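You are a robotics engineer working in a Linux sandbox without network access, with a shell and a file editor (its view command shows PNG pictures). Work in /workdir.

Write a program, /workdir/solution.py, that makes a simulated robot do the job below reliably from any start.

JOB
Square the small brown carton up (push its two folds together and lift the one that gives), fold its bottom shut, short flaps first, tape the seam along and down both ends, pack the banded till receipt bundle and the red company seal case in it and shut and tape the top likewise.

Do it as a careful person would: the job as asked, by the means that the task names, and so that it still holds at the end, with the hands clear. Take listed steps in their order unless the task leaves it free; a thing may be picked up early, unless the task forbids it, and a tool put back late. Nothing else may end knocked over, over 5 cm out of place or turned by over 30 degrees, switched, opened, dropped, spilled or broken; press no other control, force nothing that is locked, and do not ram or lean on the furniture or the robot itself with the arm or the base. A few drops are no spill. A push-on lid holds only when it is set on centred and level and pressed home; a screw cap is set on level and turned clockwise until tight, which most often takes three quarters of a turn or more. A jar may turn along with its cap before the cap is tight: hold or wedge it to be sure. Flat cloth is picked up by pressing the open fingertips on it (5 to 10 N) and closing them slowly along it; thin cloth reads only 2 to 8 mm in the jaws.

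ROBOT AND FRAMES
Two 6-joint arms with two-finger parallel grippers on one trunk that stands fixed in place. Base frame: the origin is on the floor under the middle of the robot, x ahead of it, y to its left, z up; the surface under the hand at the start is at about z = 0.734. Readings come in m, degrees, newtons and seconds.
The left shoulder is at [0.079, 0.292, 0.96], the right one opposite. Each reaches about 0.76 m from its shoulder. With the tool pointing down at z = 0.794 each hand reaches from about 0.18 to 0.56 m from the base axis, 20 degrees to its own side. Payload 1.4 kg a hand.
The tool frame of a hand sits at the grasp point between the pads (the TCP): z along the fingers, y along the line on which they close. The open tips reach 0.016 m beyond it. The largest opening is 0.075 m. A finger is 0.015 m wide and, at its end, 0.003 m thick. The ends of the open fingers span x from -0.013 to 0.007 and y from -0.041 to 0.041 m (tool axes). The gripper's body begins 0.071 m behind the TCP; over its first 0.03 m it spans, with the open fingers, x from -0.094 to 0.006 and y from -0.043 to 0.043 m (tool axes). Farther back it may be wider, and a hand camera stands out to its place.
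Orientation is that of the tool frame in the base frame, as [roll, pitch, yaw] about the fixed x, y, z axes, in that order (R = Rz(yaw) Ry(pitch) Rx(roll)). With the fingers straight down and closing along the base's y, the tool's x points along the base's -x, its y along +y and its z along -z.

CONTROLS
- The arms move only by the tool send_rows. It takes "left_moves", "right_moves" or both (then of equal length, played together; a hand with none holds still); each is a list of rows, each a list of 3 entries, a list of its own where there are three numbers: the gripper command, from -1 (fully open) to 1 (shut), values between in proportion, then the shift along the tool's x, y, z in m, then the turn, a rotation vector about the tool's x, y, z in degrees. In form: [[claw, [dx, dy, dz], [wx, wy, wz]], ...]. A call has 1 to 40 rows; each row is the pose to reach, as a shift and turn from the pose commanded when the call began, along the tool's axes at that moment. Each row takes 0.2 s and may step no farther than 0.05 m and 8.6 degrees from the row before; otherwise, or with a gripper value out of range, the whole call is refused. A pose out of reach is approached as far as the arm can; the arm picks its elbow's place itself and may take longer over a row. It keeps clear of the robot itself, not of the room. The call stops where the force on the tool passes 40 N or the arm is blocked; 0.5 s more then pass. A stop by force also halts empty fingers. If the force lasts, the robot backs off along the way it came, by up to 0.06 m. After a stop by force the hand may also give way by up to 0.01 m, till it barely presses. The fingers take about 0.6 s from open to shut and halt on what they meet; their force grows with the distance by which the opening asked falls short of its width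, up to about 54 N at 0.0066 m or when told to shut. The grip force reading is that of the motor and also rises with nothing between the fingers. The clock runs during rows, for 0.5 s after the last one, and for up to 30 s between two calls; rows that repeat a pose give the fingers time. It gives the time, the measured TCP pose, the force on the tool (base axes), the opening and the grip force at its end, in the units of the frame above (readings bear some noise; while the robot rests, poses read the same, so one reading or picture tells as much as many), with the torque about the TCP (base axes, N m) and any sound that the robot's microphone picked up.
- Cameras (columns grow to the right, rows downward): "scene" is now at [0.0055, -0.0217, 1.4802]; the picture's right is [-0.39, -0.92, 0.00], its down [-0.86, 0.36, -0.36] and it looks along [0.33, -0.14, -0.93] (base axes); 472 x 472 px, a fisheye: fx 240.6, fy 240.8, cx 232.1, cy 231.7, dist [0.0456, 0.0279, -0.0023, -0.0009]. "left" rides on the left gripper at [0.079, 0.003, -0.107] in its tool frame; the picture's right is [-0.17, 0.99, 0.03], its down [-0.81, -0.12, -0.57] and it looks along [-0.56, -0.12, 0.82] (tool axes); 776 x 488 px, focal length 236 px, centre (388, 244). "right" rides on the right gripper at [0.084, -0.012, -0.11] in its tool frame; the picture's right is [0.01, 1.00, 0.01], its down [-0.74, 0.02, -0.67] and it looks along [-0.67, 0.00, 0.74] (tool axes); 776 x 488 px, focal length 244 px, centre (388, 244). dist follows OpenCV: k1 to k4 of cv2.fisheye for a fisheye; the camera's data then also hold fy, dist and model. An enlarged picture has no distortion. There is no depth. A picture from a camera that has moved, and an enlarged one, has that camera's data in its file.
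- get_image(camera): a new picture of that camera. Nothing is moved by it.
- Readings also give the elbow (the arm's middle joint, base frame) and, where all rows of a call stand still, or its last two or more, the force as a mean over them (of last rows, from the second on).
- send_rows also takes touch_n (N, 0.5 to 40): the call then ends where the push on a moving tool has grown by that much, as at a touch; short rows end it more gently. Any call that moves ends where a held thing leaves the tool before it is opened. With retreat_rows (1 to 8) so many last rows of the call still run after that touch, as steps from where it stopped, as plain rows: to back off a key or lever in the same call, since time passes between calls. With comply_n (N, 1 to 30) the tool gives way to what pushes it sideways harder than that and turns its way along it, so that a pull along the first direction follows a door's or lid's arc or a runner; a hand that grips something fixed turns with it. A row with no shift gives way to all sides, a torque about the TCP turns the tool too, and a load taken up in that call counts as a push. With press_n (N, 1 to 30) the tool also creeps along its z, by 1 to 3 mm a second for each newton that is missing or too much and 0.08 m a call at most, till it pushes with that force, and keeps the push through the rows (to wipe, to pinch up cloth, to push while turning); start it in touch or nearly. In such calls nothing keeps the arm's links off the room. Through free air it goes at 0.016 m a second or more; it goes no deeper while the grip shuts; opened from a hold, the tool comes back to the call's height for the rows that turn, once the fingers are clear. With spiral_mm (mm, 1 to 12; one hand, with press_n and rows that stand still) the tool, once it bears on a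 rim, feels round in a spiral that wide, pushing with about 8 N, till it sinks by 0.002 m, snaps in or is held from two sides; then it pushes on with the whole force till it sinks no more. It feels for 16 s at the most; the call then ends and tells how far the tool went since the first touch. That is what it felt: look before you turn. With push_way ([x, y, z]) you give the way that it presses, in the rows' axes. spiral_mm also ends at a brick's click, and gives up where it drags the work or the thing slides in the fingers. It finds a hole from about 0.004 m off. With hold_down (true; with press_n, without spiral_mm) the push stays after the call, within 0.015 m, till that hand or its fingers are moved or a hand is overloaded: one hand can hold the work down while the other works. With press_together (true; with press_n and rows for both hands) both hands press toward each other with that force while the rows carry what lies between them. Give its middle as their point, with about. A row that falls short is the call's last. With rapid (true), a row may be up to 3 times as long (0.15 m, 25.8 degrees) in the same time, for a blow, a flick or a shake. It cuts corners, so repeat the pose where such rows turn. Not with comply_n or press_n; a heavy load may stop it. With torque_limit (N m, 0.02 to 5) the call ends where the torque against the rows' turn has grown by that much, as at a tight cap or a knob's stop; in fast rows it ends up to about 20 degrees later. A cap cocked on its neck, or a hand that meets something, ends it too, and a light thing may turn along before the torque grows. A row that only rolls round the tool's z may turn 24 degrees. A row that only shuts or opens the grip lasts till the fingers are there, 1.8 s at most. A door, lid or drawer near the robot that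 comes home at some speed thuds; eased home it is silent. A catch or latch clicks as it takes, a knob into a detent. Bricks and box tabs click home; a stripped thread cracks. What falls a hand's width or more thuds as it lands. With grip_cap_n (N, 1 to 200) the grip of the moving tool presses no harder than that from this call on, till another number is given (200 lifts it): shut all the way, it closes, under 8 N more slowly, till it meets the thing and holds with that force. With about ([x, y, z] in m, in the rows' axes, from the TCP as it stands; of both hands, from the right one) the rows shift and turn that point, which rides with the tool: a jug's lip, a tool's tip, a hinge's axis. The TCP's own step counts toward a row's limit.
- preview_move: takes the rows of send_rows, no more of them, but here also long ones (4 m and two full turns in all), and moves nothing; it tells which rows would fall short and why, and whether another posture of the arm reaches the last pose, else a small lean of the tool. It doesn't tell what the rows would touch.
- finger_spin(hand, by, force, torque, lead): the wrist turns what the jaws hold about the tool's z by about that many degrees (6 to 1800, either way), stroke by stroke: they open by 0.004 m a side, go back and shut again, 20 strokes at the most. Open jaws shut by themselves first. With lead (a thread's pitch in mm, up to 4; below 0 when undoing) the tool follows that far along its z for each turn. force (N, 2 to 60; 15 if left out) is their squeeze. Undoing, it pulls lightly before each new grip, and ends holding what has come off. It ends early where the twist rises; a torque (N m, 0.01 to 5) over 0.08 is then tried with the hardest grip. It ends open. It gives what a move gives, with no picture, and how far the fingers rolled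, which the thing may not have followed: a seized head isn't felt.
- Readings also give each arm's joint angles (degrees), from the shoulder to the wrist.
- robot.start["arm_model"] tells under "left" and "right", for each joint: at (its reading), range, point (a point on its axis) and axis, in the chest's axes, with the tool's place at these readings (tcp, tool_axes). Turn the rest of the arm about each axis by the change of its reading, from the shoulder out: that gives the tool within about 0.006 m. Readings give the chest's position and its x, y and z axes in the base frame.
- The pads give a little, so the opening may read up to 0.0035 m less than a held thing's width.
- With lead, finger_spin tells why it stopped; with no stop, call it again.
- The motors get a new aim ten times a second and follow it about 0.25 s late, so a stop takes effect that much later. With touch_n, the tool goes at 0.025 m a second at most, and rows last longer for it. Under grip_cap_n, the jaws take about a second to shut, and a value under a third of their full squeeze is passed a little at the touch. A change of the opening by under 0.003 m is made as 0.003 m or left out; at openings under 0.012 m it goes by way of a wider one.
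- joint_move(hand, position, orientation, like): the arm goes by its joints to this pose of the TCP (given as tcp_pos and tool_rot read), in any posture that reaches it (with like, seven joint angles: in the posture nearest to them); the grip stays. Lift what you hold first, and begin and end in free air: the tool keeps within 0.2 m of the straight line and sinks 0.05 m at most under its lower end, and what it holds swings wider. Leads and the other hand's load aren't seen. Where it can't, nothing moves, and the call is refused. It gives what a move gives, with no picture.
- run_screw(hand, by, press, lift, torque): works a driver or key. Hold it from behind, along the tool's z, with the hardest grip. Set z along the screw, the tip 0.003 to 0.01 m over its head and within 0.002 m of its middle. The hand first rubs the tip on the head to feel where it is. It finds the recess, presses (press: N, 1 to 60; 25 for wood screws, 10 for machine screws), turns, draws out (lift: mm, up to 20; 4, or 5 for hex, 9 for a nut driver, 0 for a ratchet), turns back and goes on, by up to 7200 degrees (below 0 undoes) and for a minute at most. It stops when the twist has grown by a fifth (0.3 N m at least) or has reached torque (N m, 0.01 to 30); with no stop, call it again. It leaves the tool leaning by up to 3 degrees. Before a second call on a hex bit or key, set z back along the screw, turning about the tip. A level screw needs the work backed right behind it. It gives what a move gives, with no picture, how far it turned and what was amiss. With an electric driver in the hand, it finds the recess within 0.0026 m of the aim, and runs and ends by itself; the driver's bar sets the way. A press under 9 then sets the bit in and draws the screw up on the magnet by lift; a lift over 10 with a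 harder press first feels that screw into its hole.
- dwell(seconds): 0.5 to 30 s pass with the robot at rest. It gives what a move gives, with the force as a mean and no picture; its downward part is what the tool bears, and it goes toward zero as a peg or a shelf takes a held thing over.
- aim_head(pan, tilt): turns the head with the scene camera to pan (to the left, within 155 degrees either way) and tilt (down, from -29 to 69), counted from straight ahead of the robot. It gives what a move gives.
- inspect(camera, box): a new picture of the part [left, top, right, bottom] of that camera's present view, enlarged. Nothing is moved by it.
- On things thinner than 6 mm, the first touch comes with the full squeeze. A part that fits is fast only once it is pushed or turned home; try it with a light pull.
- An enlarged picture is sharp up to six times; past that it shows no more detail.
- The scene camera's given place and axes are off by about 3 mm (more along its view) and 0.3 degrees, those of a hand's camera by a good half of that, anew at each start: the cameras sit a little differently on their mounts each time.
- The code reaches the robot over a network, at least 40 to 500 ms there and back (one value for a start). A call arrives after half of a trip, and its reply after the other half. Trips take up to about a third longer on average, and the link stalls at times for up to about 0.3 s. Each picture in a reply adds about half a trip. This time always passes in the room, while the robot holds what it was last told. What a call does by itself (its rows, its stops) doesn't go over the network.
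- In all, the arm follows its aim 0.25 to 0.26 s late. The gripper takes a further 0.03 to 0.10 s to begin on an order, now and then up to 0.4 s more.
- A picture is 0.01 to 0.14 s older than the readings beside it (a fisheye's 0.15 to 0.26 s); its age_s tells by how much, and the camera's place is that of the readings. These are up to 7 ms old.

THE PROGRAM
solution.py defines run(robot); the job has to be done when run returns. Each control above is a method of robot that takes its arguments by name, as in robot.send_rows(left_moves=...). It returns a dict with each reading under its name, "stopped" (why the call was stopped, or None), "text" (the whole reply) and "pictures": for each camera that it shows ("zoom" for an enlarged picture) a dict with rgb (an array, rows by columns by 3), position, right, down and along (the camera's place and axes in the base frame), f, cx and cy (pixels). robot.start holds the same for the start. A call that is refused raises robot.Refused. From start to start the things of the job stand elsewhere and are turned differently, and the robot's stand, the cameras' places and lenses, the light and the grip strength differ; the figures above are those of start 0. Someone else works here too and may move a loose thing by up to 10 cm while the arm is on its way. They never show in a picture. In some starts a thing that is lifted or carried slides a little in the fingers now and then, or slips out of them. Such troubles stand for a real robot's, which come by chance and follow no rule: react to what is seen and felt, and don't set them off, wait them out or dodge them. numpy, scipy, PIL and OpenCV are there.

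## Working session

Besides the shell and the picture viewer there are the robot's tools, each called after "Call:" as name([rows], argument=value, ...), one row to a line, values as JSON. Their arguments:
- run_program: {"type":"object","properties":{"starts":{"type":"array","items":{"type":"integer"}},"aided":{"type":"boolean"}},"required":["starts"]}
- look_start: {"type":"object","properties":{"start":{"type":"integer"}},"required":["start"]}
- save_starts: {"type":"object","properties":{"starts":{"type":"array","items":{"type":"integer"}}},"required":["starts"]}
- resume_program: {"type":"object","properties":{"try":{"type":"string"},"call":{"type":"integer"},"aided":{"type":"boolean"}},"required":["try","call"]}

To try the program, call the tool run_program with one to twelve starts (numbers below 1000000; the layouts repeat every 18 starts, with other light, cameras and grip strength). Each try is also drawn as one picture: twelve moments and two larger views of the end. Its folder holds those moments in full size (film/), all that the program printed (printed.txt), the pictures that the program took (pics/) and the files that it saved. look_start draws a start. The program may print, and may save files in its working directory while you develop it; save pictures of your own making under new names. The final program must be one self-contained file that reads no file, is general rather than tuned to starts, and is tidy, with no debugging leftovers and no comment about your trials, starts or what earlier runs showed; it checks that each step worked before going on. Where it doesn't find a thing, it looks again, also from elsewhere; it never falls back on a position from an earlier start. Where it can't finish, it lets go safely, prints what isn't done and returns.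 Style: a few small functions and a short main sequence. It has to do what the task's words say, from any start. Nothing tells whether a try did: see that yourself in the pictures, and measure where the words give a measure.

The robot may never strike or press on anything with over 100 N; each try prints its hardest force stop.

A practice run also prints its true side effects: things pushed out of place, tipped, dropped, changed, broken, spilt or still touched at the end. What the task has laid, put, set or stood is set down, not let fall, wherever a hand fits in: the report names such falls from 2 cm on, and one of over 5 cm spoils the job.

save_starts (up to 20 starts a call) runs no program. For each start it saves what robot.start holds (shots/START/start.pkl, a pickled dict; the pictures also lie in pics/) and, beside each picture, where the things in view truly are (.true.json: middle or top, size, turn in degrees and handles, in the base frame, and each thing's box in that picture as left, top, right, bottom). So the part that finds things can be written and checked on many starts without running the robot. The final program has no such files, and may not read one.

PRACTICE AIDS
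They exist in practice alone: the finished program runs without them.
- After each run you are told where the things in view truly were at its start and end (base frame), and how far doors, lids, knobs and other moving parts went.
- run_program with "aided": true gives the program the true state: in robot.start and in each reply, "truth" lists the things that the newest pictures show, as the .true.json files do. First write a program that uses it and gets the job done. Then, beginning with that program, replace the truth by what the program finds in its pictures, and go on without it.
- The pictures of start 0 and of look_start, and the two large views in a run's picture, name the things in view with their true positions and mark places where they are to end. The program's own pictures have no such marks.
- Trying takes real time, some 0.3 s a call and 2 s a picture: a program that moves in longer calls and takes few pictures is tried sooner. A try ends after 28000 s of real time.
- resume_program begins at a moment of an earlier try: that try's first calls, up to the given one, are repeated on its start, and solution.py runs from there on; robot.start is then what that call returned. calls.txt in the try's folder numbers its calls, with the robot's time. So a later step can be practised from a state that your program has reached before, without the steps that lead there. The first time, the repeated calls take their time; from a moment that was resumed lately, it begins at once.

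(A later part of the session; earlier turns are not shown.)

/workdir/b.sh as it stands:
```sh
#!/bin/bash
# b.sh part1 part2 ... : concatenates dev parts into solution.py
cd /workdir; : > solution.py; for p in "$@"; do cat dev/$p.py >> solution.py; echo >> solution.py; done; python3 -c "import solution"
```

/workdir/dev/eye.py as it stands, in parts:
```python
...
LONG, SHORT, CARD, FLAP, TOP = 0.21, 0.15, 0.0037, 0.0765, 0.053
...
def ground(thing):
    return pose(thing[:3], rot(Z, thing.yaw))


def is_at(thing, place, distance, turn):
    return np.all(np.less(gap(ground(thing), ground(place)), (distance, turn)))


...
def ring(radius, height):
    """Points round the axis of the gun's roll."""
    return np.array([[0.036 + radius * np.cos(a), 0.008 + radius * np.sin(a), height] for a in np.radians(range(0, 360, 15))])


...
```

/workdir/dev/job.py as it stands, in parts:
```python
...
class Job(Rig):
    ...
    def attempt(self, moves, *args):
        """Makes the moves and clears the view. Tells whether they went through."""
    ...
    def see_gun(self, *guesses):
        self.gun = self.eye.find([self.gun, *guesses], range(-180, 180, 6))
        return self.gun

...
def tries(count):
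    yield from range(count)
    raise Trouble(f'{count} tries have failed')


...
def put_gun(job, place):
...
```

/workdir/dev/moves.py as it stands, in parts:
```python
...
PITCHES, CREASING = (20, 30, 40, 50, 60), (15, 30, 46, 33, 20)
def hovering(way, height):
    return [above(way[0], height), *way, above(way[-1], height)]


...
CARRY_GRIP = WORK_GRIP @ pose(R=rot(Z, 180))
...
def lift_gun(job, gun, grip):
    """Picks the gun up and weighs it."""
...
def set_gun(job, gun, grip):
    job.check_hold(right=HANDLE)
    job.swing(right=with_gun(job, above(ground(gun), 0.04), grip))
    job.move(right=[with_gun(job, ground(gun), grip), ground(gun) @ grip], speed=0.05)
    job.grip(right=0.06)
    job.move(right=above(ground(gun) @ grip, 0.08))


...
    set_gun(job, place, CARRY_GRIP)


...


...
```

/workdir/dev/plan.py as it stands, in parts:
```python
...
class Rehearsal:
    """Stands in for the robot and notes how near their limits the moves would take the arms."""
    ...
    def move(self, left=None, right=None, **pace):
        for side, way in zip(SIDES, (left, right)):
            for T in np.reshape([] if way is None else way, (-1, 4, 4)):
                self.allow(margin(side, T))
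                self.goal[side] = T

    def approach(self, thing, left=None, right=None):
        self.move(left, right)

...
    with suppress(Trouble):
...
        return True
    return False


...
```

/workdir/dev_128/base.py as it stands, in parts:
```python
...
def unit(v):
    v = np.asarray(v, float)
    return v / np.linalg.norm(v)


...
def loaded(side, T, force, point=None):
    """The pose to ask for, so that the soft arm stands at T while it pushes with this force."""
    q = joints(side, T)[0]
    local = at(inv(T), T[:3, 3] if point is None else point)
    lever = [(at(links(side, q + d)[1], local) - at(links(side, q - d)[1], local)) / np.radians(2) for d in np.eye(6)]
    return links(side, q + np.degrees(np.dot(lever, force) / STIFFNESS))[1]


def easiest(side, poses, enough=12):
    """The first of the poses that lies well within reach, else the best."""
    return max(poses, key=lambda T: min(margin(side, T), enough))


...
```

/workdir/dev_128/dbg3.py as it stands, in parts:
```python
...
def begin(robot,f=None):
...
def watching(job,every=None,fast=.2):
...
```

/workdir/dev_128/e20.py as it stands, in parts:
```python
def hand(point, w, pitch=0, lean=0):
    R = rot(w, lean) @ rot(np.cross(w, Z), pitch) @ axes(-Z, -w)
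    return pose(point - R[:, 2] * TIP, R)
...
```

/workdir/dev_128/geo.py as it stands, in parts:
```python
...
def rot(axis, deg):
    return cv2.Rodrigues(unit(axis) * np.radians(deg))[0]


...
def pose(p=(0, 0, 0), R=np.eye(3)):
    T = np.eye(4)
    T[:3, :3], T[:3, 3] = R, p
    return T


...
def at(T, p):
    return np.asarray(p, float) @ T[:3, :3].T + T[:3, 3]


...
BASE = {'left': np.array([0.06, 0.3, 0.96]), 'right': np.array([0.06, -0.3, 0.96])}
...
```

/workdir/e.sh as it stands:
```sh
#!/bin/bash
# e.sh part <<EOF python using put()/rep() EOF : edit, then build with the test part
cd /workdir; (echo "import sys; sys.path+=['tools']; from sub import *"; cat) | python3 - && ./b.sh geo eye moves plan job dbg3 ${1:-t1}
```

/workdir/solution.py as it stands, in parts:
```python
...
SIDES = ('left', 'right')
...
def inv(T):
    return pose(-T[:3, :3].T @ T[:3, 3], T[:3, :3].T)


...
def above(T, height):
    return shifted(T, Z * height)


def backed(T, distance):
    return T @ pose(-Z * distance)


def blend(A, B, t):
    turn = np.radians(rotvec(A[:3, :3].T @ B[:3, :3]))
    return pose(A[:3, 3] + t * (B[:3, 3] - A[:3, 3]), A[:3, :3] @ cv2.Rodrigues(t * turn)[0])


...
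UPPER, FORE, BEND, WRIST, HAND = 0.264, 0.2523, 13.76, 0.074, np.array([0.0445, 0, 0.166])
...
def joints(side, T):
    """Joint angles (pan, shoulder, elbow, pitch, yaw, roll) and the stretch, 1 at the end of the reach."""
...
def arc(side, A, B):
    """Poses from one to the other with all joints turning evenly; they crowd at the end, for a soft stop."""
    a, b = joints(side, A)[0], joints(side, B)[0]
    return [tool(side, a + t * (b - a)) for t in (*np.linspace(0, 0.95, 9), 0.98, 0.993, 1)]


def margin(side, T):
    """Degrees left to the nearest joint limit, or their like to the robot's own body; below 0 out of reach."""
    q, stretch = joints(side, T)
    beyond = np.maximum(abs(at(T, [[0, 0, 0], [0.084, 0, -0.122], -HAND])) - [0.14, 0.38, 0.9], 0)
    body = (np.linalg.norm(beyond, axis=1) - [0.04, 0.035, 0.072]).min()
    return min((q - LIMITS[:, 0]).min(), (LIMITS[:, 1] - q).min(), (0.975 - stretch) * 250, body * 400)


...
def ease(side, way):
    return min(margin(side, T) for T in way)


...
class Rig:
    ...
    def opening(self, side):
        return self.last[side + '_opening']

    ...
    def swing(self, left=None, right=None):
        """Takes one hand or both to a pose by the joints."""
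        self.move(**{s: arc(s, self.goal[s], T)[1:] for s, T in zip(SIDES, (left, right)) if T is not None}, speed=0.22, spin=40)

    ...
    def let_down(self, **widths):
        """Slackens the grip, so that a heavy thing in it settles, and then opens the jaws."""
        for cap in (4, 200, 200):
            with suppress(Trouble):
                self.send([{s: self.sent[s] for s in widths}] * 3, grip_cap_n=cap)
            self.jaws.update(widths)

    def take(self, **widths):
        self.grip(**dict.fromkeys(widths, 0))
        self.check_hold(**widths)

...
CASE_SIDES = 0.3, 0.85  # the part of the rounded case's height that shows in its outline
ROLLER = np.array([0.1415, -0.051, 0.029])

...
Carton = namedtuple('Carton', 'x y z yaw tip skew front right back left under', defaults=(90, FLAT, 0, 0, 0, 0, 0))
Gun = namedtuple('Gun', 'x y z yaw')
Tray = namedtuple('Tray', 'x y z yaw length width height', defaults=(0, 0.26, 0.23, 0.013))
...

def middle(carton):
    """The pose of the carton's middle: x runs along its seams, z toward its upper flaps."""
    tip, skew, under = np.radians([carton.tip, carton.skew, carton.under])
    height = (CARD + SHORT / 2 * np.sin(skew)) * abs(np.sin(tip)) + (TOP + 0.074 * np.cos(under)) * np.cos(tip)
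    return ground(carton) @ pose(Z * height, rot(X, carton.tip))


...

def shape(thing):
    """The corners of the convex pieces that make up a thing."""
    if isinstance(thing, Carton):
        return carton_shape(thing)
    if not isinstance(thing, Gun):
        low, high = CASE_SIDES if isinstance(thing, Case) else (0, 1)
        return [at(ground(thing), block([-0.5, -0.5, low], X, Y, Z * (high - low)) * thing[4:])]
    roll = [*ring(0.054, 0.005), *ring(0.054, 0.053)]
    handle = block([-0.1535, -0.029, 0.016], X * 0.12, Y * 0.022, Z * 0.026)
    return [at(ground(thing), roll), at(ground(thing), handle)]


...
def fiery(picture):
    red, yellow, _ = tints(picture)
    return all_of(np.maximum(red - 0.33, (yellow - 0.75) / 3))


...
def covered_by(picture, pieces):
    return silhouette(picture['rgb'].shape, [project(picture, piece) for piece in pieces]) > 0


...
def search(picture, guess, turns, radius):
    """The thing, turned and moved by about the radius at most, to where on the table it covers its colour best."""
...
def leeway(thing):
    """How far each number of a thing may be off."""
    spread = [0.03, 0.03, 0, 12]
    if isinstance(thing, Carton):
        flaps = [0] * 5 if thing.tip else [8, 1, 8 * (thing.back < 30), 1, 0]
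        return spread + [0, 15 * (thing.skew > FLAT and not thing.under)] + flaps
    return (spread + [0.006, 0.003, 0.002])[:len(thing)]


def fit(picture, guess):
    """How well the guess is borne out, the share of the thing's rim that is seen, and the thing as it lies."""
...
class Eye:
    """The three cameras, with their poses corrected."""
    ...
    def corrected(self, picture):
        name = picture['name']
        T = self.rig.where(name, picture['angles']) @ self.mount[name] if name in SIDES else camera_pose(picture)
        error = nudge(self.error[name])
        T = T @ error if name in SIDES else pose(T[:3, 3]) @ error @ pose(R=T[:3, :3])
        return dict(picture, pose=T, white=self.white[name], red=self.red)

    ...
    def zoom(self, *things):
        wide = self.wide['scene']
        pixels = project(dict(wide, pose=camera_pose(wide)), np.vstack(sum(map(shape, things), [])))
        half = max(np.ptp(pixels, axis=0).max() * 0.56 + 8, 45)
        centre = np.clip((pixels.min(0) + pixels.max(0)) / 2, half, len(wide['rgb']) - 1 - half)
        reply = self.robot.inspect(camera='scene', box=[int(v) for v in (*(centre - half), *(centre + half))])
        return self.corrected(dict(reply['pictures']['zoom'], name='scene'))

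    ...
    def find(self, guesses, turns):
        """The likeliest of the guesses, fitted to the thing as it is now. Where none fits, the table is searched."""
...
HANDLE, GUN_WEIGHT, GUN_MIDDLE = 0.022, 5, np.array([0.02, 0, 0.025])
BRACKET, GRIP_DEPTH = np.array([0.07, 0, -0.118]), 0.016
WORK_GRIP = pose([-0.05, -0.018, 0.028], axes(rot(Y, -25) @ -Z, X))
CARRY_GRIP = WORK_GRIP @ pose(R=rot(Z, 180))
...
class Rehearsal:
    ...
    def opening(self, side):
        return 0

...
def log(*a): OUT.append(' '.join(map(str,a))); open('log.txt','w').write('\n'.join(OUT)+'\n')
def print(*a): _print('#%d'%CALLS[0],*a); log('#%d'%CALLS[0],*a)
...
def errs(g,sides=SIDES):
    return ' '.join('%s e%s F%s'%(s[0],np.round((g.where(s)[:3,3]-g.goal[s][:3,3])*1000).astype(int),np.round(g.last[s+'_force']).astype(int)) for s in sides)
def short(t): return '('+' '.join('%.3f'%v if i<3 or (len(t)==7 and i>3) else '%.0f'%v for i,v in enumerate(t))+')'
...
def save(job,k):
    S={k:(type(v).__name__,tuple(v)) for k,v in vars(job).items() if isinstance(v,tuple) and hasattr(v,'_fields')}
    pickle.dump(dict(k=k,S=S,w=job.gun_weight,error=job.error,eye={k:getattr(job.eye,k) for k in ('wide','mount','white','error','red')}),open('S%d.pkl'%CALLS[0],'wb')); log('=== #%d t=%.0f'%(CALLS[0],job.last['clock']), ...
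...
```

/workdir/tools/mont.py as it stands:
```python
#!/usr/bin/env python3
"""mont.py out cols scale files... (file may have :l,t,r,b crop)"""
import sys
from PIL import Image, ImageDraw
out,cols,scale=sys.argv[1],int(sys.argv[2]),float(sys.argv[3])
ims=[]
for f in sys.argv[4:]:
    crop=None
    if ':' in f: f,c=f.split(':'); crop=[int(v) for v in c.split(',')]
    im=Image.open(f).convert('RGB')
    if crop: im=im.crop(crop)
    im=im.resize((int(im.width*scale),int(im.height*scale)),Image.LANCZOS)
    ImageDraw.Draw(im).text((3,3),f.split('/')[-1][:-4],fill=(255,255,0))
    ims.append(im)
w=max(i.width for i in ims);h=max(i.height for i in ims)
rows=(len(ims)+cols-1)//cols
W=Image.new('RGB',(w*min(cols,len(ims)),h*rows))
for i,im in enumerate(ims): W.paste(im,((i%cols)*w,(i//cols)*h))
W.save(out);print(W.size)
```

View /tmp/m.png

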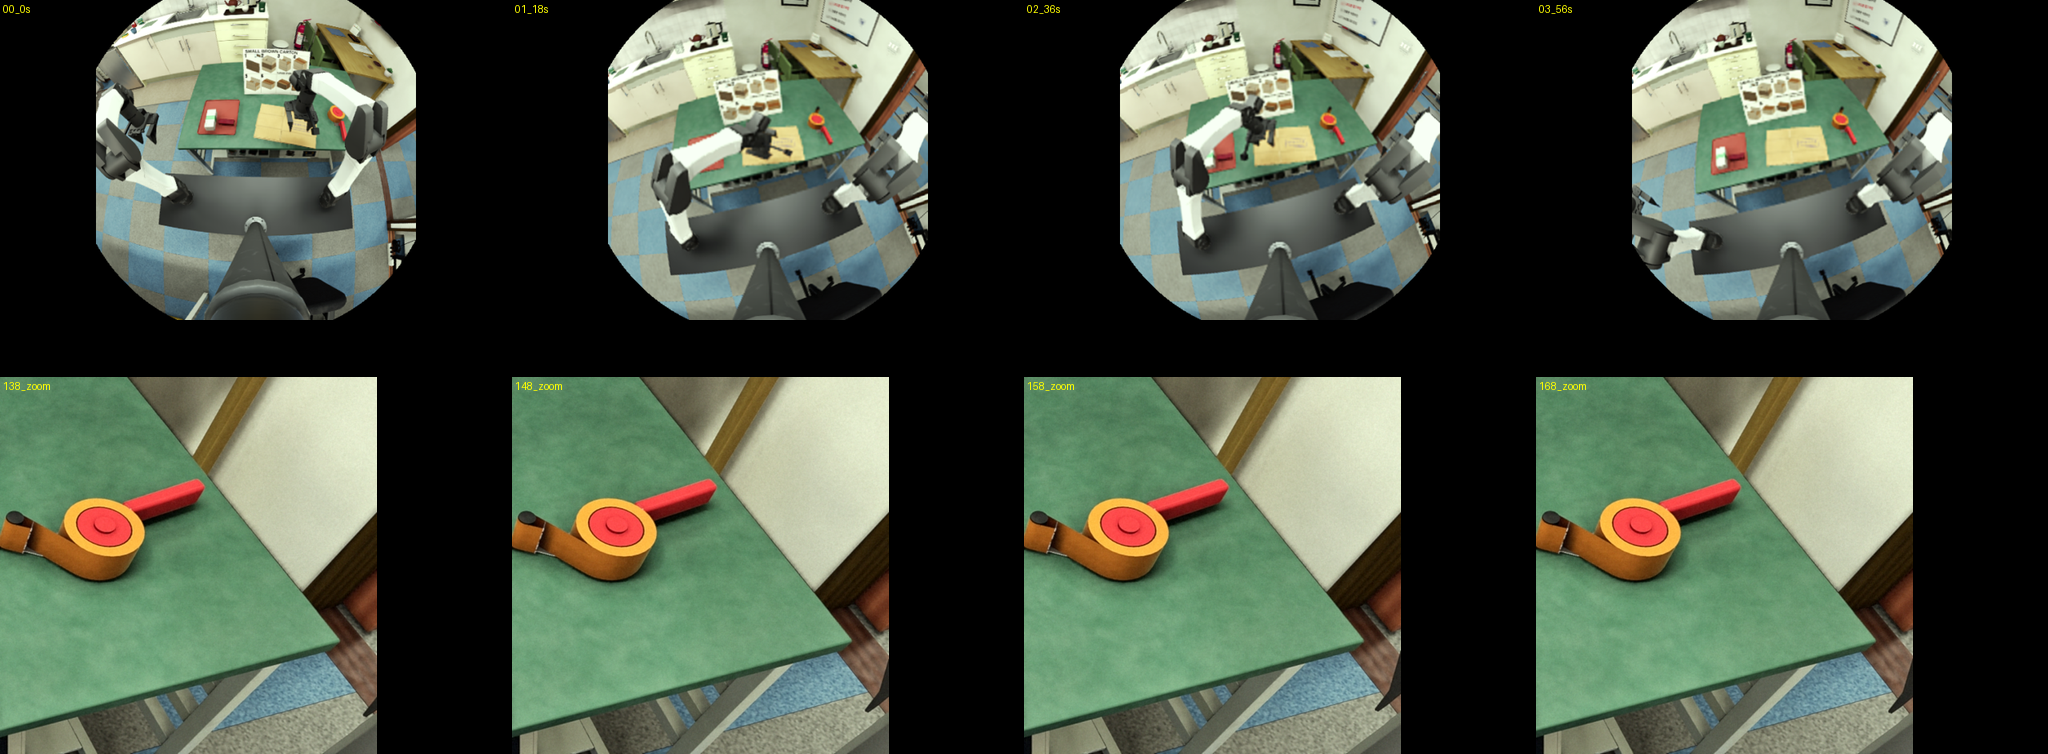

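```bash
cd /workdir && wc -l runs/129_start224/calls.txt && grep -n "slide" dev/*.py && cat > dev/t2.py <<'E'
def run(robot):
    job=begin(robot,'127_start224/S83.pkl'); watching(job,fast=.1)
    put_gun(job,job.gun_stand)
E
./e.sh t2 <<'E'
put('moves','''def slide(job, carton, place):
    """Drags that end of the flat carton which is the farther from its place."""
    ends = ([at(ground(state), [along, 0, 2 * CARD]) for state in (carton, place)] for along in (0.12, -0.12))
    rub(job, carton, *max(ends, key=lambda pair: np.linalg.norm(pair[1] - pair[0])), 5, (0, 10, 20))
''')
rep('moves','''def slide(''','''def rub(job, thing, start, end, force, pitches):
    """Drags a point of a thing along under the right hand's fingertips."""
    away, push = unit((start - BASE['right']) * [1, 1, 0]), force * (unit(end - start) / 2 - Z)
    before, first, last, after = easiest('right', (hovering([hand(p, rot(Z, turn) @ away, pitch) for p in (start, end)], 0.08)
                                                   for turn in (0, -80, 80) for pitch in pitches))
    job.jaws['right'] = 0.01
    job.approach(thing, right=before)
    job.move(right=[first, loaded('right', first, -force * Z), loaded('right', last, push), last, after], speed=0.07)


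def slide(''')
rep('moves','''def on_seam(''','''def pull_gun(job, gun, place):
    """Draws the gun by the top of its roll toward the near side of a place."""
    hub, aim = (at(ground(state), ring(0, 0.055)[0]) for state in (gun, place))
    rub(job, gun, hub, aim + 0.06 * unit((BASE['right'] - aim) * [1, 1, 0]), 12, PITCHES[:-1])


def on_seam(''')
rep('moves','''def drag_gun(''','''def carry_gun(job, gun, place):
    lift_gun(job, gun, CARRY_GRIP)
    set_gun(job, place, CARRY_GRIP)


def drag_gun(''')
rep('job','''def carry_gun(job, place):
    lift_gun(job, job.gun, CARRY_GRIP)
    set_gun(job, place, CARRY_GRIP)


''','')
put('job','''def put_gun(job, place):
    """A gun that lies beyond the usual grip's reach is fetched to its waiting place first."""
    for _ in tries(7):
        gun = job.see_gun(place)
        if is_at(gun, place, 0.025, 8):
            return
        ways = (carry_gun, gun, place), (drag_gun, gun, job.gun_stand)
        job.attempt(*next((way for way in ways if within_reach(*way)), (pull_gun, gun, job.gun_stand)))
''')
rep('plan','''def distances(''','''def within_reach(moves, *args):
    with suppress(Trouble):
        moves(Rehearsal(-3), *args)
        return True
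    return False


def distances(''')
E
```

```text
175 runs/129_start224/calls.txt
dev/job.py:133:            job.attempt(slide, carton, job.lying)
dev/moves.py:11:def slide(job, carton, place):
dev/moves.py:83:    """Takes the lying carton by its uppermost near flap, stands it up clear of the tray and slides it to its place."""
```

Call:
resume_program(try="129_start224", call=112, aided=true)

```text
start 224: the program crashed; ended at 225 s after 17 calls; force stops 0; side effects: none; picture: runs/130_start224/film.png
truly, at the start (base frame, m): small brown carton middle [0.522, -0.103, 0.735], turned -100.0 degrees; banded till receipt bundle middle [0.523, 0.275, 0.758], turned 1.0 degrees; small brown carton inside top [0.478, -0.095, 0.811], turned -100.0 degrees; red company seal case middle [0.507, 0.179, 0.751], turned -95.0 degrees; small brown carton back bottom flap middle [0.407, -0.234, 0.744], turned to 0.0 degrees (shut 90.0, open 0.0); small brown carton right bottom flap middle [0.406, -0.265, 0.737], turned to -0.0 degrees (shut 90.0, open 0.0); small brown carton front bottom flap middle [0.434, -0.087, 0.735], turned to 0.0 degrees (shut 90.0, open 0.0); small brown carton left bottom flap middle [0.444, -0.058, 0.741], turned to 0.0 degrees (shut 90.0, open 0.0); small brown carton back wall middle [0.495, -0.25, 0.744], turned to 178.0 degrees (shut 90.0, open 0.0); small brown carton left wall middle [0.527, -0.073, 0.741], turned to 2.0 degrees (shut 90.0, open 0.0); small brown carton back top flap middle [0.582, -0.266, 0.744], turned to 0.0 degrees (shut 90.0, open 0.0); small brown carton front top flap middle [0.609, -0.119, 0.735], turned to 0.0 degrees (shut 90.0, open 0.0); small brown carton left top flap middle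 [0.611, -0.088, 0.741], turned to 0.0 degrees (shut 90.0, open 0.0)
truly, at the end (base frame, m): small brown carton middle [0.522, -0.103, 0.735], turned -100.0 degrees; banded till receipt bundle middle [0.523, 0.275, 0.758], turned 1.0 degrees; small brown carton inside top [0.478, -0.095, 0.811], turned -100.0 degrees; red company seal case middle [0.507, 0.179, 0.751], turned -95.0 degrees; red tape gun middle [0.373, -0.631, 0.759], turned 86.0 degrees
truly, parts that move: small brown carton back bottom flap turns from 90 (shut) to 0 (open) degrees: 0 at the start, 0 to 0 on the way, 0 at the end; small brown carton right bottom flap turns from 90 (shut) to 0 (open) degrees: -0 at the start, -0 to -0 on the way, -0 at the end; small brown carton front bottom flap turns from 90 (shut) to 0 (open) degrees: 0 at the start, 0 to 0 on the way, 0 at the end; small brown carton left bottom flap turns from 90 (shut) to 0 (open) degrees: 0 at the start, 0 to 0 on the way, 0 at the end; small brown carton back wall turns from 90 (shut) to 0 (open) degrees: 178 at the start, 178 to 178 on the way, 178 at the end; small brown carton left wall turns from 90 (shut) to 0 (open) degrees: 2 at the start, 2 to 2 on the way, 2 at the end; small brown carton back top flap turns from 90 (shut) to 0 (open) degrees: 0 at the start, 0 to 0 on the way, 0 at the end; small brown carton front top flap turns from 90 (shut) to 0 (open) degrees: 0 at the start, 0 to 0 on the way, 0 at the end
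Traceback (most recent call last):
  File "solution.py", line 1670, in run
    put_gun(job,job.gun_stand)
    ~~~~~~~^^^^^^^^^^^^^^^^^^^
  File "solution.py", line 1372, in put_gun
    gun = job.see_gun(place)
  File "solution.py", line 1334, in see_gun
    self.gun = self.eye.find([self.gun, *guesses], range(-180, 180, 6))
               ~~~~~~~~~~~~~^^^^^^^^^^^^^^^^^^^^^^^^^^^^^^^^^^^^^^^^^^^
  File "solution.py", line 681, in find
    raise Trouble(f'the {name_of(thing)} is not to be seen as it should be')
<run_path>.Trouble: the gun is not to be seen as it should be
```

```bash
cd /workdir && cat runs/130_start224/log.txt | cut -c1-200; ls runs/130_start224/pics | grep png | tr '\n' ' '; python3 tools/mont.py /tmp/m.png 4 0.5 $(ls runs/130_start224/pics/*.png | tail -8)
```

```text
 #87 see 0.14 (0.424 -0.588 0.732 51) | ([0.377, -0.629, 0.76], 92.0, 176)
 #90 see 0.32 (0.397 -0.842 0.732 -74) | ([0.378, -0.629, 0.76], 91.0, 176)
 #95 see 0.32 (0.397 -0.842 0.732 -74) | ([0.373, -0.631, 0.759], 86.0, 174)
 #100 see 0.32 (0.397 -0.842 0.732 -74) | ([0.373, -0.631, 0.759], 86.0, 174)
139_zoom.png 143_zoom.png 145_scene.png 146_zoom.png 149_left.png 152_zoom.png 155_right.png 157_zoom.png (1552, 488)
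```

View /tmp/m.png

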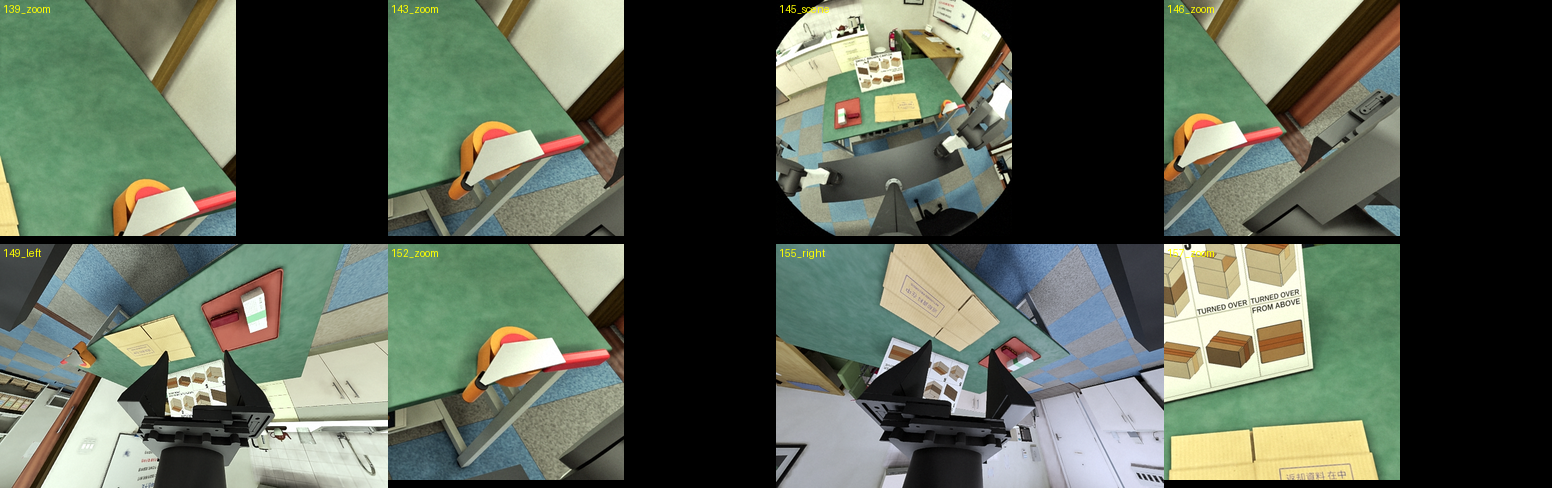

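```bash
cd /workdir
./e.sh t2 <<'E'
rep('geo' if "Gun = namedtuple" in open('dev/geo.py').read() else 'eye',"""Gun = namedtuple('Gun', 'x y z yaw')""","""Gun = namedtuple('Gun', 'x y z yaw flip', defaults=[0])""")
f='geo' if "def shape(" in open('dev/geo.py').read() else 'eye'
rep(f,"""    return [at(ground(thing), roll), at(ground(thing), handle)]""","""    return [at(ground(thing) @ about_handle(thing.flip), piece) for piece in (roll, handle)]""")
rep(f,'''def middle(carton):''','''def about_handle(angle):
    return pose(HANDLE_POINT, rot(X, angle)) @ pose(-HANDLE_POINT)


def middle(carton):''')
rep(f,'''ROLLER = np.array([0.1415, -0.051, 0.029])''','''ROLLER, HANDLE_POINT = np.array([0.1415, -0.051, 0.029]), np.array([-0.05, -0.018, 0.028])''')
rep('moves','pose([-0.05, -0.018, 0.028], axes','pose(HANDLE_POINT, axes')
rep('eye','''    return (spread + [0.006, 0.003, 0.002])[:len(thing)]''','''    return spread + ([0] if isinstance(thing, Gun) else [0.006, 0.003, 0.002])''')
E
cat > /tmp/g3.py <<'E'
import json,sys,glob,pickle,numpy as np
from PIL import Image
from solution import *
import builtins; print=builtins.print
S=pickle.load(open('runs/127_start224/S83.pkl','rb'))['eye']
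eye=Eye.__new__(Eye); vars(eye).update(S)
def load(f):
    d=json.load(open(f+'.json')); d['rgb']=np.array(Image.open(f+'.png').convert('RGB')); return eye.corrected(dict(d,name='scene'))
sc=load('runs/130_start224/pics/145_scene'); ims=[]
for flip in (0,180):
    g=search(sc,Gun(.445,-.605,.732,41,flip),range(-180,180,6),.25); print('search',short(g))
    for f in ('143','152'):
        p=load(f'runs/130_start224/pics/{f}_zoom')
        for g0 in (g,Gun(.377-.036*(flip>0),-.629,.732,90,flip)):
            r=fit(p,g0); print('  ',f,round(r[0],2),round(r[1],2),short(r[2]))
        im=p['rgb'].copy(); cv2.drawContours(im,cv2.findContours(np.uint8(covered_by(p,shape(r[2]))),0,1)[0],-1,(0,0,255),1); ims.append(im)
for f in sorted(glob.glob('runs/129_start224/pics/*zoom.png'))[:8]:
    p=load(f[:-4]); print(f[-12:],[(round(r[1],2),short(r[2])) for flip in (0,180) for r in [max(fit(p,Gun(x,-.606,.732,a,flip)) for x,a in ((.445,41),(.596,97)))]])
ims.append(np.uint8(np.dstack([fiery(load('runs/130_start224/pics/143_zoom'))*255]*3)))
ims.append(np.uint8(np.dstack([fiery(sc)*255]*3)))
Image.fromarray(np.vstack([np.hstack(ims[:3]),np.hstack(ims[3:])])).save('/tmp/m.png')
E
PYTHONPATH=$PYTHONPATH:/workdir python3 /tmp/g3.py
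```

```text
search (0.367 -0.782 0.732 -91 0)
   143 0.29 0.37 (0.390 -0.841 0.732 -80 0)
   143 0.3 0.36 (0.373 -0.628 0.732 71 0)
   152 0.28 0.36 (0.389 -0.841 0.732 -76 0)
   152 0.18 0.24 (0.321 -0.655 0.732 91 0)
search (0.332 -0.622 0.732 89 180)
   143 0.55 0.56 (0.334 -0.629 0.732 90 180)
   143 0.55 0.56 (0.334 -0.629 0.732 90 180)
   152 0.64 0.65 (0.332 -0.626 0.732 84 180)
   152 0.63 0.65 (0.332 -0.626 0.732 84 180)
105_zoom.png [(np.float64(0.82), '(0.445 -0.605 0.732 41 0)'), (np.float64(0.55), '(0.412 -0.585 0.732 59 180)')]
109_zoom.png [(np.float64(0.8), '(0.445 -0.605 0.732 41 0)'), (np.float64(0.52), '(0.412 -0.585 0.732 59 180)')]
111_zoom.png [(np.float64(0.81), '(0.446 -0.606 0.732 41 0)'), (np.float64(0.51), '(0.413 -0.586 0.732 59 180)')]
134_zoom.png [(np.float64(0.85), '(0.596 -0.606 0.732 97 0)'), (np.float64(0.55), '(0.559 -0.624 0.732 114 180)')]
137_zoom.png [(np.float64(0.82), '(0.596 -0.607 0.732 97 0)'), (np.float64(0.54), '(0.559 -0.624 0.732 114 180)')]
138_zoom.png [(np.float64(0.85), '(0.596 -0.606 0.732 97 0)'), (np.float64(0.56), '(0.560 -0.624 0.732 114 180)')]
148_zoom.png [(np.float64(0.85), '(0.596 -0.606 0.732 97 0)'), (np.float64(0.57), '(0.560 -0.624 0.732 114 180)')]
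158_zoom.png [(np.float64(0.85), '(0.596 -0.606 0.732 97 0)'), (np.float64(0.57), '(0.560 -0.624 0.732 114 180)')]
```

View /tmp/m.png

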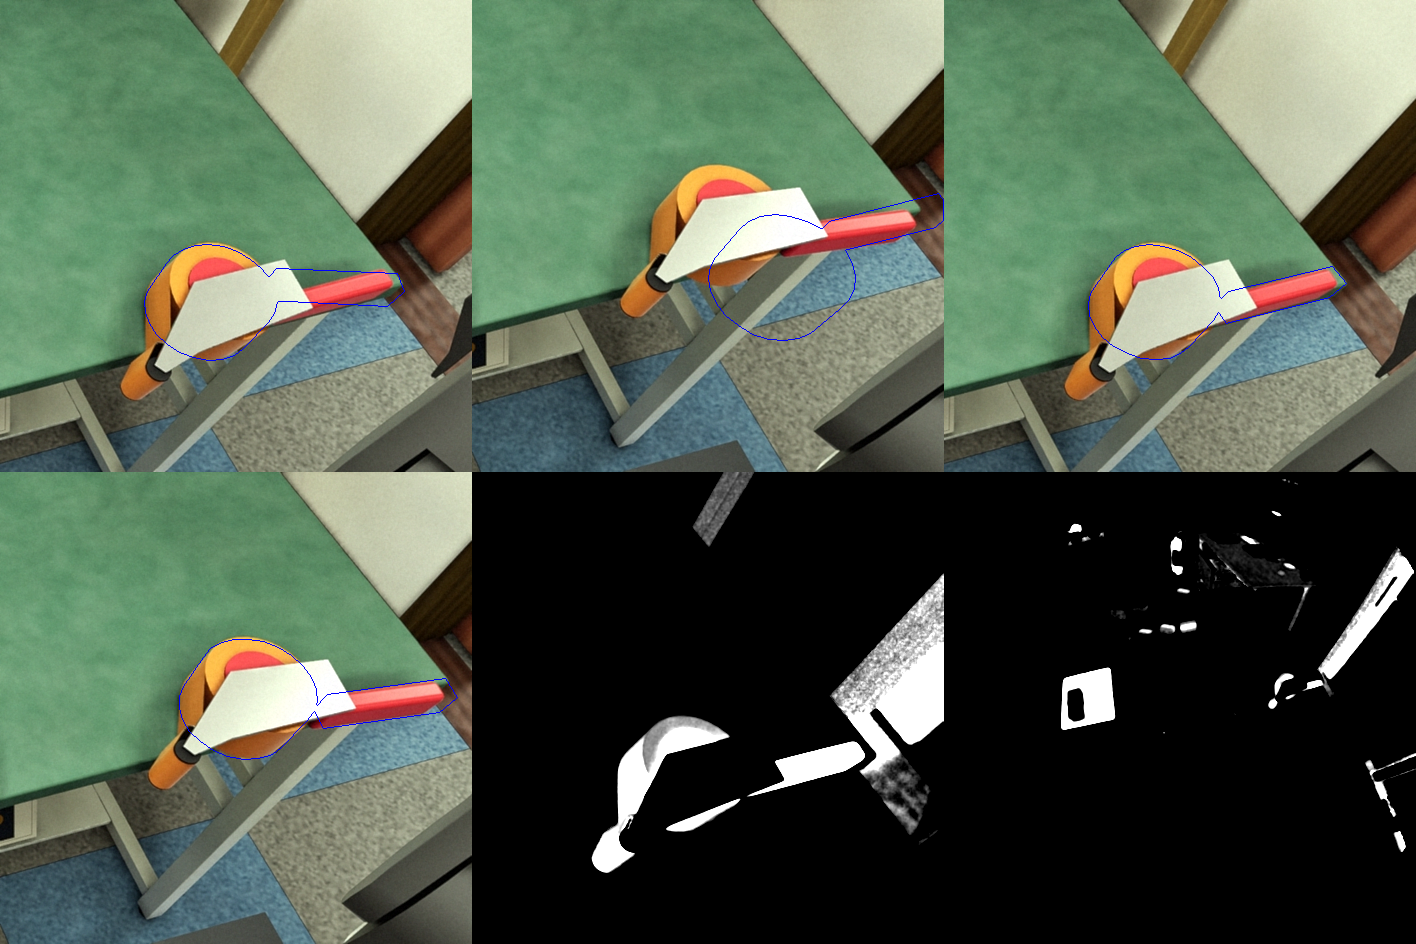

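```bash
cd /workdir && cat > dev/t2.py <<'E'
def watch(job,label='',sides=SIDES):
    job.eye.zoom(job.gun_stand._replace(yaw=-40),job.gun_stand._replace(yaw=140),job.gun_stand,job.gun); t=job.robot.fresh.get('red tape gun')
    log('  #%d'%CALLS[0],errs(job,sides),'op %.1f'%(job.opening('right')*1000),t and (t['centre'],t['yaw'],t['tilt']))
def run(robot):
    job=begin(robot,'127_start224/S83.pkl'); watching(job,fast=.1)
    try: put_gun(job,job.gun_stand); print('OK')
    except Trouble as t: print(t)
E
./e.sh t2 <<'E'
rep('moves','''def on_seam(''','''def turn_gun(job, gun, place):
    """Turns the gun over like a page: the hand leans one way to take it, and the other way to let it sink on its side."""
    def held(state, lean, up=0):
        return above(ground(state) @ about_handle(lean) @ backed(CARRY_GRIP, 0.006), up)

    first = held(gun, -45)
    high, low, last, after = easiest('right', ([held(there, 85, 0.08), held(there, 85, 0.052), held(there, 45, 0.004),
                                                backed(held(there, 45), 0.08)]
                                               for there in (place._replace(yaw=place.yaw - turn) for turn in range(0, 91, 15))))
    job.jaws['right'] = 0.05
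    job.approach(gun, right=backed(first, 0.07))
    job.move(right=first, speed=0.06)
    job.take(right=1.5 * HANDLE)
    job.move(right=above(first, 0.11), speed=0.08)
    job.swing(right=loaded('right', high, Z * job.gun_weight))
    job.move(right=low, speed=0.05)
    job.let_down(right=0.05)
    job.move(right=[last, after], speed=0.06)


def on_seam(''')
put('job','''def put_gun(job, place):
    """A gun that lies beyond the usual grip's reach, or on its other side, is first put right at its waiting place."""
    for _ in tries(8):
        gun = job.see_gun(place)
        if is_at(gun, place, 0.025, 8) and not gun.flip:
            return
        handy = job.gun_stand._replace(yaw=-40) if gun.flip else job.gun_stand
        ways = (turn_gun, gun, handy) if gun.flip else (carry_gun, gun, place), (drag_gun, gun, handy)
        job.attempt(*next((way for way in ways if within_reach(*way)), (pull_gun, gun, handy)))
''')
rep('job','''        self.gun = self.eye.find([self.gun, *guesses], range(-180, 180, 6))
''','''        either_side = [gun._replace(flip=flip) for gun in (self.gun, *guesses) for flip in (0, 180)]
        self.gun = self.eye.find(either_side, range(-180, 180, 6))
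''')
E
cat > /tmp/g4.py <<'E'
from solution import *
import builtins; print=builtins.print
for st in (Gun(.445,-.605,.735,41),Gun(.418,-.66,.735,24),Gun(.42,-.54,.735,40)):
    h=st._replace(yaw=-40); r=Rehearsal(-100); W=[]; mv=r.move
    turn_gun(r,h._replace(flip=180),h); print(r.ease, joints('right',r.goal['right'])[0].round())
    def held(state, lean, up=0): return above(ground(state) @ about_handle(lean) @ backed(CARRY_GRIP, 0.006), up)
    print([round(ease('right',[held(h._replace(yaw=-40-t),85,.052)])) for t in range(0,91,15)])
    t=next(t for t in range(0,91,15) if ease('right',[held(h._replace(yaw=-40-t),85,.052)])>10)
    grip=about_handle(-45) @ backed(CARRY_GRIP, 0.006)
    for T in arc('right',held(h,-45,.11),loaded('right',held(h._replace(yaw=-40-t),85,.08),Z*5.5))[:9:2]:
        P=at(T@inv(grip),np.vstack(shape(Gun(0,0,0,0,180))+[at(about_handle(180),[ROLLER-Z*.03,ROLLER+Z*.03])])); print('  ',joints('right',T)[0].round(),T[:3,3],'low %.3f'%(P[:,2].min()-.735),'wrist',at(T,-HAND),'cam',at(T,[.084,0,-.11])[2]-.735)
E
PYTHONPATH=$PYTHONPATH:/workdir python3 /tmp/g4.py
```

```text
14.714302757456778 [-63.  30. 121.   2.  44.  13.]
[3, 15, -4, -15, -21, -20, -12]
   [-24.  36.  94.  31. -47.  -3.] [ 0.396 -0.582  0.877] low 0.107 wrist [ 0.45  -0.471  0.997] cam 0.1872370962651413
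   [-33.  40. 100.   7. -19.  16.] [ 0.448 -0.601  0.797] low 0.006 wrist [ 0.425 -0.536  0.955] cam 0.09801470553896674
   [-42.  44. 106. -18.  10.  34.] [ 0.487 -0.615  0.788] low -0.015 wrist [ 0.382 -0.591  0.921] cam 0.07873704001049797
   [-51.  48. 112. -42.  39.  53.] [ 0.479 -0.614  0.822] low 0.013 wrist [ 0.324 -0.631  0.895] cam 0.10028726817893363
   [-61.  52. 118. -67.  67.  71.] [ 0.416 -0.587  0.857] low 0.050 wrist [ 0.258 -0.651  0.876] cam 0.12158008311880253
7.779051059052293 [-70.  37. 107.  16.  47.   4.]
[-23, 10, 6, -7, -15, -17, -12]Traceback (most recent call last):
  File "/tmp/g4.py", line 8, in <module>
    t=next(t for t in range(0,91,15) if ease('right',[held(h._replace(yaw=-40-t),85,.052)])>10)
StopIteration
```

```bash
cd /workdir && ./e.sh t2 <<'E'
put('moves','''def turn_gun(job, gun, place):
    """Turns the gun over like a page: the hand leans one way to take it, and the other way to let it sink on its side."""
    def held(state, lean, up=0, back=0.006):
        return above(ground(state) @ about_handle(lean) @ backed(CARRY_GRIP, back), up)

    def way(there):
        aloft = [loaded('right', T, Z * job.gun_weight) for T in (held(gun, -45, 0.08), held(there, 80, 0.08))]
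        return [*aloft, held(there, 80, 0.054), held(there, 45, 0.004), held(there, 45, 0, 0.08)]

    poses = easiest('right', (way(place._replace(yaw=place.yaw - turn)) for turn in range(0, 41, 5)))
    job.jaws['right'] = 0.05
    job.approach(gun, right=held(gun, -45, 0, 0.08))
    job.move(right=held(gun, -45), speed=0.06)
    job.take(right=1.5 * HANDLE)
    job.move(right=poses[:3], speed=0.07)
    job.let_down(right=0.05)
    job.move(right=poses[3:], speed=0.06)
''')
E
cat > /tmp/g4.py <<'E'
from solution import *
import builtins; print=builtins.print
class R(Rehearsal):
    def move(s,left=None,right=None,**k):
        for T in np.reshape(right,(-1,4,4)):
            if 'right' in s.goal: print('   ',round(min(margin('right',blend(s.goal['right'],T,t)) for t in np.linspace(0,1,9))),joints('right',T)[0].round())
            s.goal['right']=T
for st in (Gun(.445,-.605,.735,41),Gun(.418,-.66,.735,24),Gun(.42,-.54,.735,40)):
    h=st._replace(yaw=-40); turn_gun(R(-100),h._replace(flip=180),h); print()
E
PYTHONPATH=$PYTHONPATH:/workdir python3 /tmp/g4.py
```

```text
    39 [-24.  49.  99.  13. -47.  -3.]
    37 [-24.  37.  95.  25. -51.  -4.]
    10 [-63.  48. 113. -38.  78.  52.]
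    10 [-63.  54. 112. -40.  75.  50.]
    13 [-56.  44. 110.  -3.  43.  16.]
    42 [-64.  34. 113.  10.  46.   6.]

    41 [-32.  49. 101.   3. -44. -14.]
    41 [-32.  36.  98.  15. -47. -14.]
    15 [-68.  49. 113. -48.  73.  60.]
    15 [-68.  55. 112. -49.  71.  58.]
    17 [-62.  45. 109.  -6.  41.  21.]
    44 [-69.  34. 114.   5.  44.  13.]

    38 [-16.  44. 110.  15. -49.   8.]
    35 [-16.  31. 106.  30. -53.   7.]
    11 [-62.  42. 132. -53.  77.  54.]
    11 [-62.  49. 131. -56.  74.  53.]
    14 [-53.  36. 129. -16.  42.  19.]
    23 [-63.  24. 132.   1.  46.   8.]
```

Call:
resume_program(try="129_start224", call=112, aided=true)

```text
start 224: the program ran to its end; ended at 408 s after 118 calls; force stops 0; side effects: none; picture: runs/131_start224/film.png
truly, at the start (base frame, m): small brown carton middle [0.522, -0.103, 0.735], turned -100.0 degrees; banded till receipt bundle middle [0.523, 0.275, 0.758], turned 1.0 degrees; small brown carton inside top [0.478, -0.095, 0.811], turned -100.0 degrees; red company seal case middle [0.507, 0.179, 0.751], turned -95.0 degrees; small brown carton back bottom flap middle [0.407, -0.234, 0.744], turned to 0.0 degrees (shut 90.0, open 0.0); small brown carton right bottom flap middle [0.406, -0.265, 0.737], turned to -0.0 degrees (shut 90.0, open 0.0); small brown carton front bottom flap middle [0.434, -0.087, 0.735], turned to 0.0 degrees (shut 90.0, open 0.0); small brown carton left bottom flap middle [0.444, -0.058, 0.741], turned to 0.0 degrees (shut 90.0, open 0.0); small brown carton back wall middle [0.495, -0.25, 0.744], turned to 178.0 degrees (shut 90.0, open 0.0); small brown carton left wall middle [0.527, -0.073, 0.741], turned to 2.0 degrees (shut 90.0, open 0.0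); small brown carton back top flap middle [0.582, -0.266, 0.744], turned to 0.0 degrees (shut 90.0, open 0.0); small brown carton front top flap middle [0.609, -0.119, 0.735], turned to 0.0 degrees (shut 90.0, open 0.0); small brown carton left top flap middle [0.611, -0.088, 0.741], turned to 0.0 degrees (shut 90.0, open 0.0)
truly, at the end (base frame, m): small brown carton middle [0.522, -0.103, 0.735], turned -100.0 degrees; banded till receipt bundle middle [0.523, 0.275, 0.758], turned 1.0 degrees; small brown carton inside top [0.478, -0.095, 0.811], turned -100.0 degrees; red company seal case middle [0.507, 0.179, 0.751], turned -95.0 degrees; red tape gun middle [0.442, -0.556, 0.776], turned -2.0 degrees
truly, parts that move: small brown carton back bottom flap turns from 90 (shut) to 0 (open) degrees: 0 at the start, 0 to 0 on the way, 0 at the end; small brown carton right bottom flap turns from 90 (shut) to 0 (open) degrees: -0 at the start, -0 to -0 on the way, -0 at the end; small brown carton front bottom flap turns from 90 (shut) to 0 (open) degrees: 0 at the start, 0 to 0 on the way, 0 at the end; small brown carton left bottom flap turns from 90 (shut) to 0 (open) degrees: 0 at the start, 0 to 0 on the way, 0 at the end; small brown carton back wall turns from 90 (shut) to 0 (open) degrees: 178 at the start, 178 to 178 on the way, 178 at the end; small brown carton left wall turns from 90 (shut) to 0 (open) degrees: 2 at the start, 2 to 2 on the way, 2 at the end; small brown carton back top flap turns from 90 (shut) to 0 (open) degrees: 0 at the start, 0 to 0 on the way, 0 at the end; small brown carton front top flap turns from 90 (shut) to 0 (open) degrees: 0 at the start, 0 to 0 on the way, 0 at the end
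#109 turn_gun: the right hand does not hold what it should
#123 turn_gun: the right hand does not hold what it should
#151 turn_gun: the right hand does not hold what it should
#165 turn_gun: the right hand does not hold what it should
#201 the gun is not to be seen as it should be
```

```bash
cd /workdir && cut -c1-150 runs/131_start224/log.txt; ls runs/131_start224/pics | grep png | tr '\n' ' '
```

```text
 #87 see 0.14 (0.425 -0.587 0.732 51 0) | ([0.377, -0.629, 0.76], 92.0, 176)
 #90 see 0.62 (0.334 -0.627 0.732 89 180) | ([0.373, -0.629, 0.76], 91.0, 172)
 #92 still 0.66 1 mm 3
  #94 r e[-2 -1  1] F[-7 11  1] op 49.8 ([0.373, -0.63, 0.76], 88.0, 175)
  #97 r e[-2  2  1] F[ 4 -8 -1] op 21.8 ([0.404, -0.641, 0.76], 26.0, 174)
 #101 see 0.31 (0.427 -0.555 0.732 35 180) | ([0.403, -0.639, 0.759], 26.0, 174)
 #104 see 0.76 (0.385 -0.604 0.732 22 180) | ([0.403, -0.639, 0.759], 26.0, 174)
 #106 still 0.31 2 mm 0
  #108 r e[-2 -5  3] F[-5  3  6] op 49.8 ([0.408, -0.642, 0.759], 33.0, 174)
#109 turn_gun: the right hand does not hold what it should
 #118 see 0.71 (0.390 -0.614 0.732 45 180) | ([0.421, -0.641, 0.759], 50.0, 174)
 #120 still 0.40 1 mm 1
  #122 r e[ 0 -6  5] F[-6  4  5] op 49.9 ([0.426, -0.643, 0.76], 57.0, 175)
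#123 turn_gun: the right hand does not hold what it should
 #132 see 0.71 (0.402 -0.629 0.732 65 180) | ([0.441, -0.646, 0.76], 68.0, 176)
 #134 still 0.71 1 mm 0
  #136 r e[1 0 2] F[-7 11  2] op 49.9 ([0.441, -0.646, 0.76], 68.0, 176)
  #139 r e[-3  2  2] F[ 2 -6  1] op 21.8 ([0.43, -0.643, 0.761], 14.0, 172)
 #143 see 0.72 (0.419 -0.607 0.732 10 180) | ([0.429, -0.643, 0.76], 14.0, 174)
 #145 still 0.18 3 mm 1
 #147 still 0.71 0 mm 0
  #150 r e[-1 -3  3] F[-4  4  6] op 49.8 ([0.434, -0.647, 0.759], 20.0, 174)
#151 turn_gun: the right hand does not hold what it should
 #160 see 0.77 (0.429 -0.618 0.732 29 180) | 
 #162 still 0.35 1 mm 0
  #164 r e[-1 -7  5] F[-6  4  6] op 49.9 ([0.454, -0.655, 0.76], 40.0, 175)
#165 turn_gun: the right hand does not hold what it should
 #174 see 0.80 (0.439 -0.635 0.732 47 180) | 
 #176 still 0.42 1 mm 2
  #178 r e[-1 -6  5] F[-5  5  5] op 49.9 ([0.473, -0.663, 0.76], 55.0, 176)
  #181 r e[-1 -5 10] F[-5  4  9] op 21.6 ([0.461, -0.555, 0.801], 0.0, 94)
  #186 r e[ 0 -2  0] F[ 4 -6 -4] op 50.6 ([0.442, -0.556, 0.776], -2.0, 90)
 #188 see 0.13 (0.431 -0.564 0.732 44 180) | ([0.442, -0.556, 0.776], -2.0, 90)
 #191 see 0.27 (0.451 -0.565 0.732 -21 0) | ([0.442, -0.556, 0.776], -2.0, 90)
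 #196 see 0.27 (0.451 -0.565 0.732 -21 0) | ([0.442, -0.556, 0.776], -2.0, 90)
 #201 see 0.27 (0.451 -0.565 0.732 -21 0) | ([0.442, -0.556, 0.776], -2.0, 90)
#201 the gun is not to be seen as it should be
140_zoom.png 144_zoom.png 146_scene.png 147_zoom.png 149_zoom.png 151_zoom.png 155_zoom.png 159_zoom.png 161_scene.png 162_zoom.png 164_zoom.png 166_zoom.png 178_zoom.png 180_zoom.png 182_zoom.png 193_zoom.png 196_zoom.png 198_zoom.png 201_zoom.png 205_zoom.png 208_zoom.png 210_zoom.png 213_zoom.png 224_zoom.png 227_zoom.png 229_zoom.png 240_zoom.png 242_zoom.png 244_zoom.png 247_zoom.png 253_zoom.png 255_zoom.png 257_scene.png 258_zoom.png 261_left.png 263_zoom.png 266_right.png 269_zoom.png 
```

```bash
cd /workdir && P=runs/131_start224/pics; python3 tools/mont.py /tmp/m.png 3 0.9 $P/162_zoom.png $P/166_zoom.png $P/182_zoom.png $P/244_zoom.png $P/247_zoom.png $P/258_zoom.png
```

```text
(1272, 848)
```

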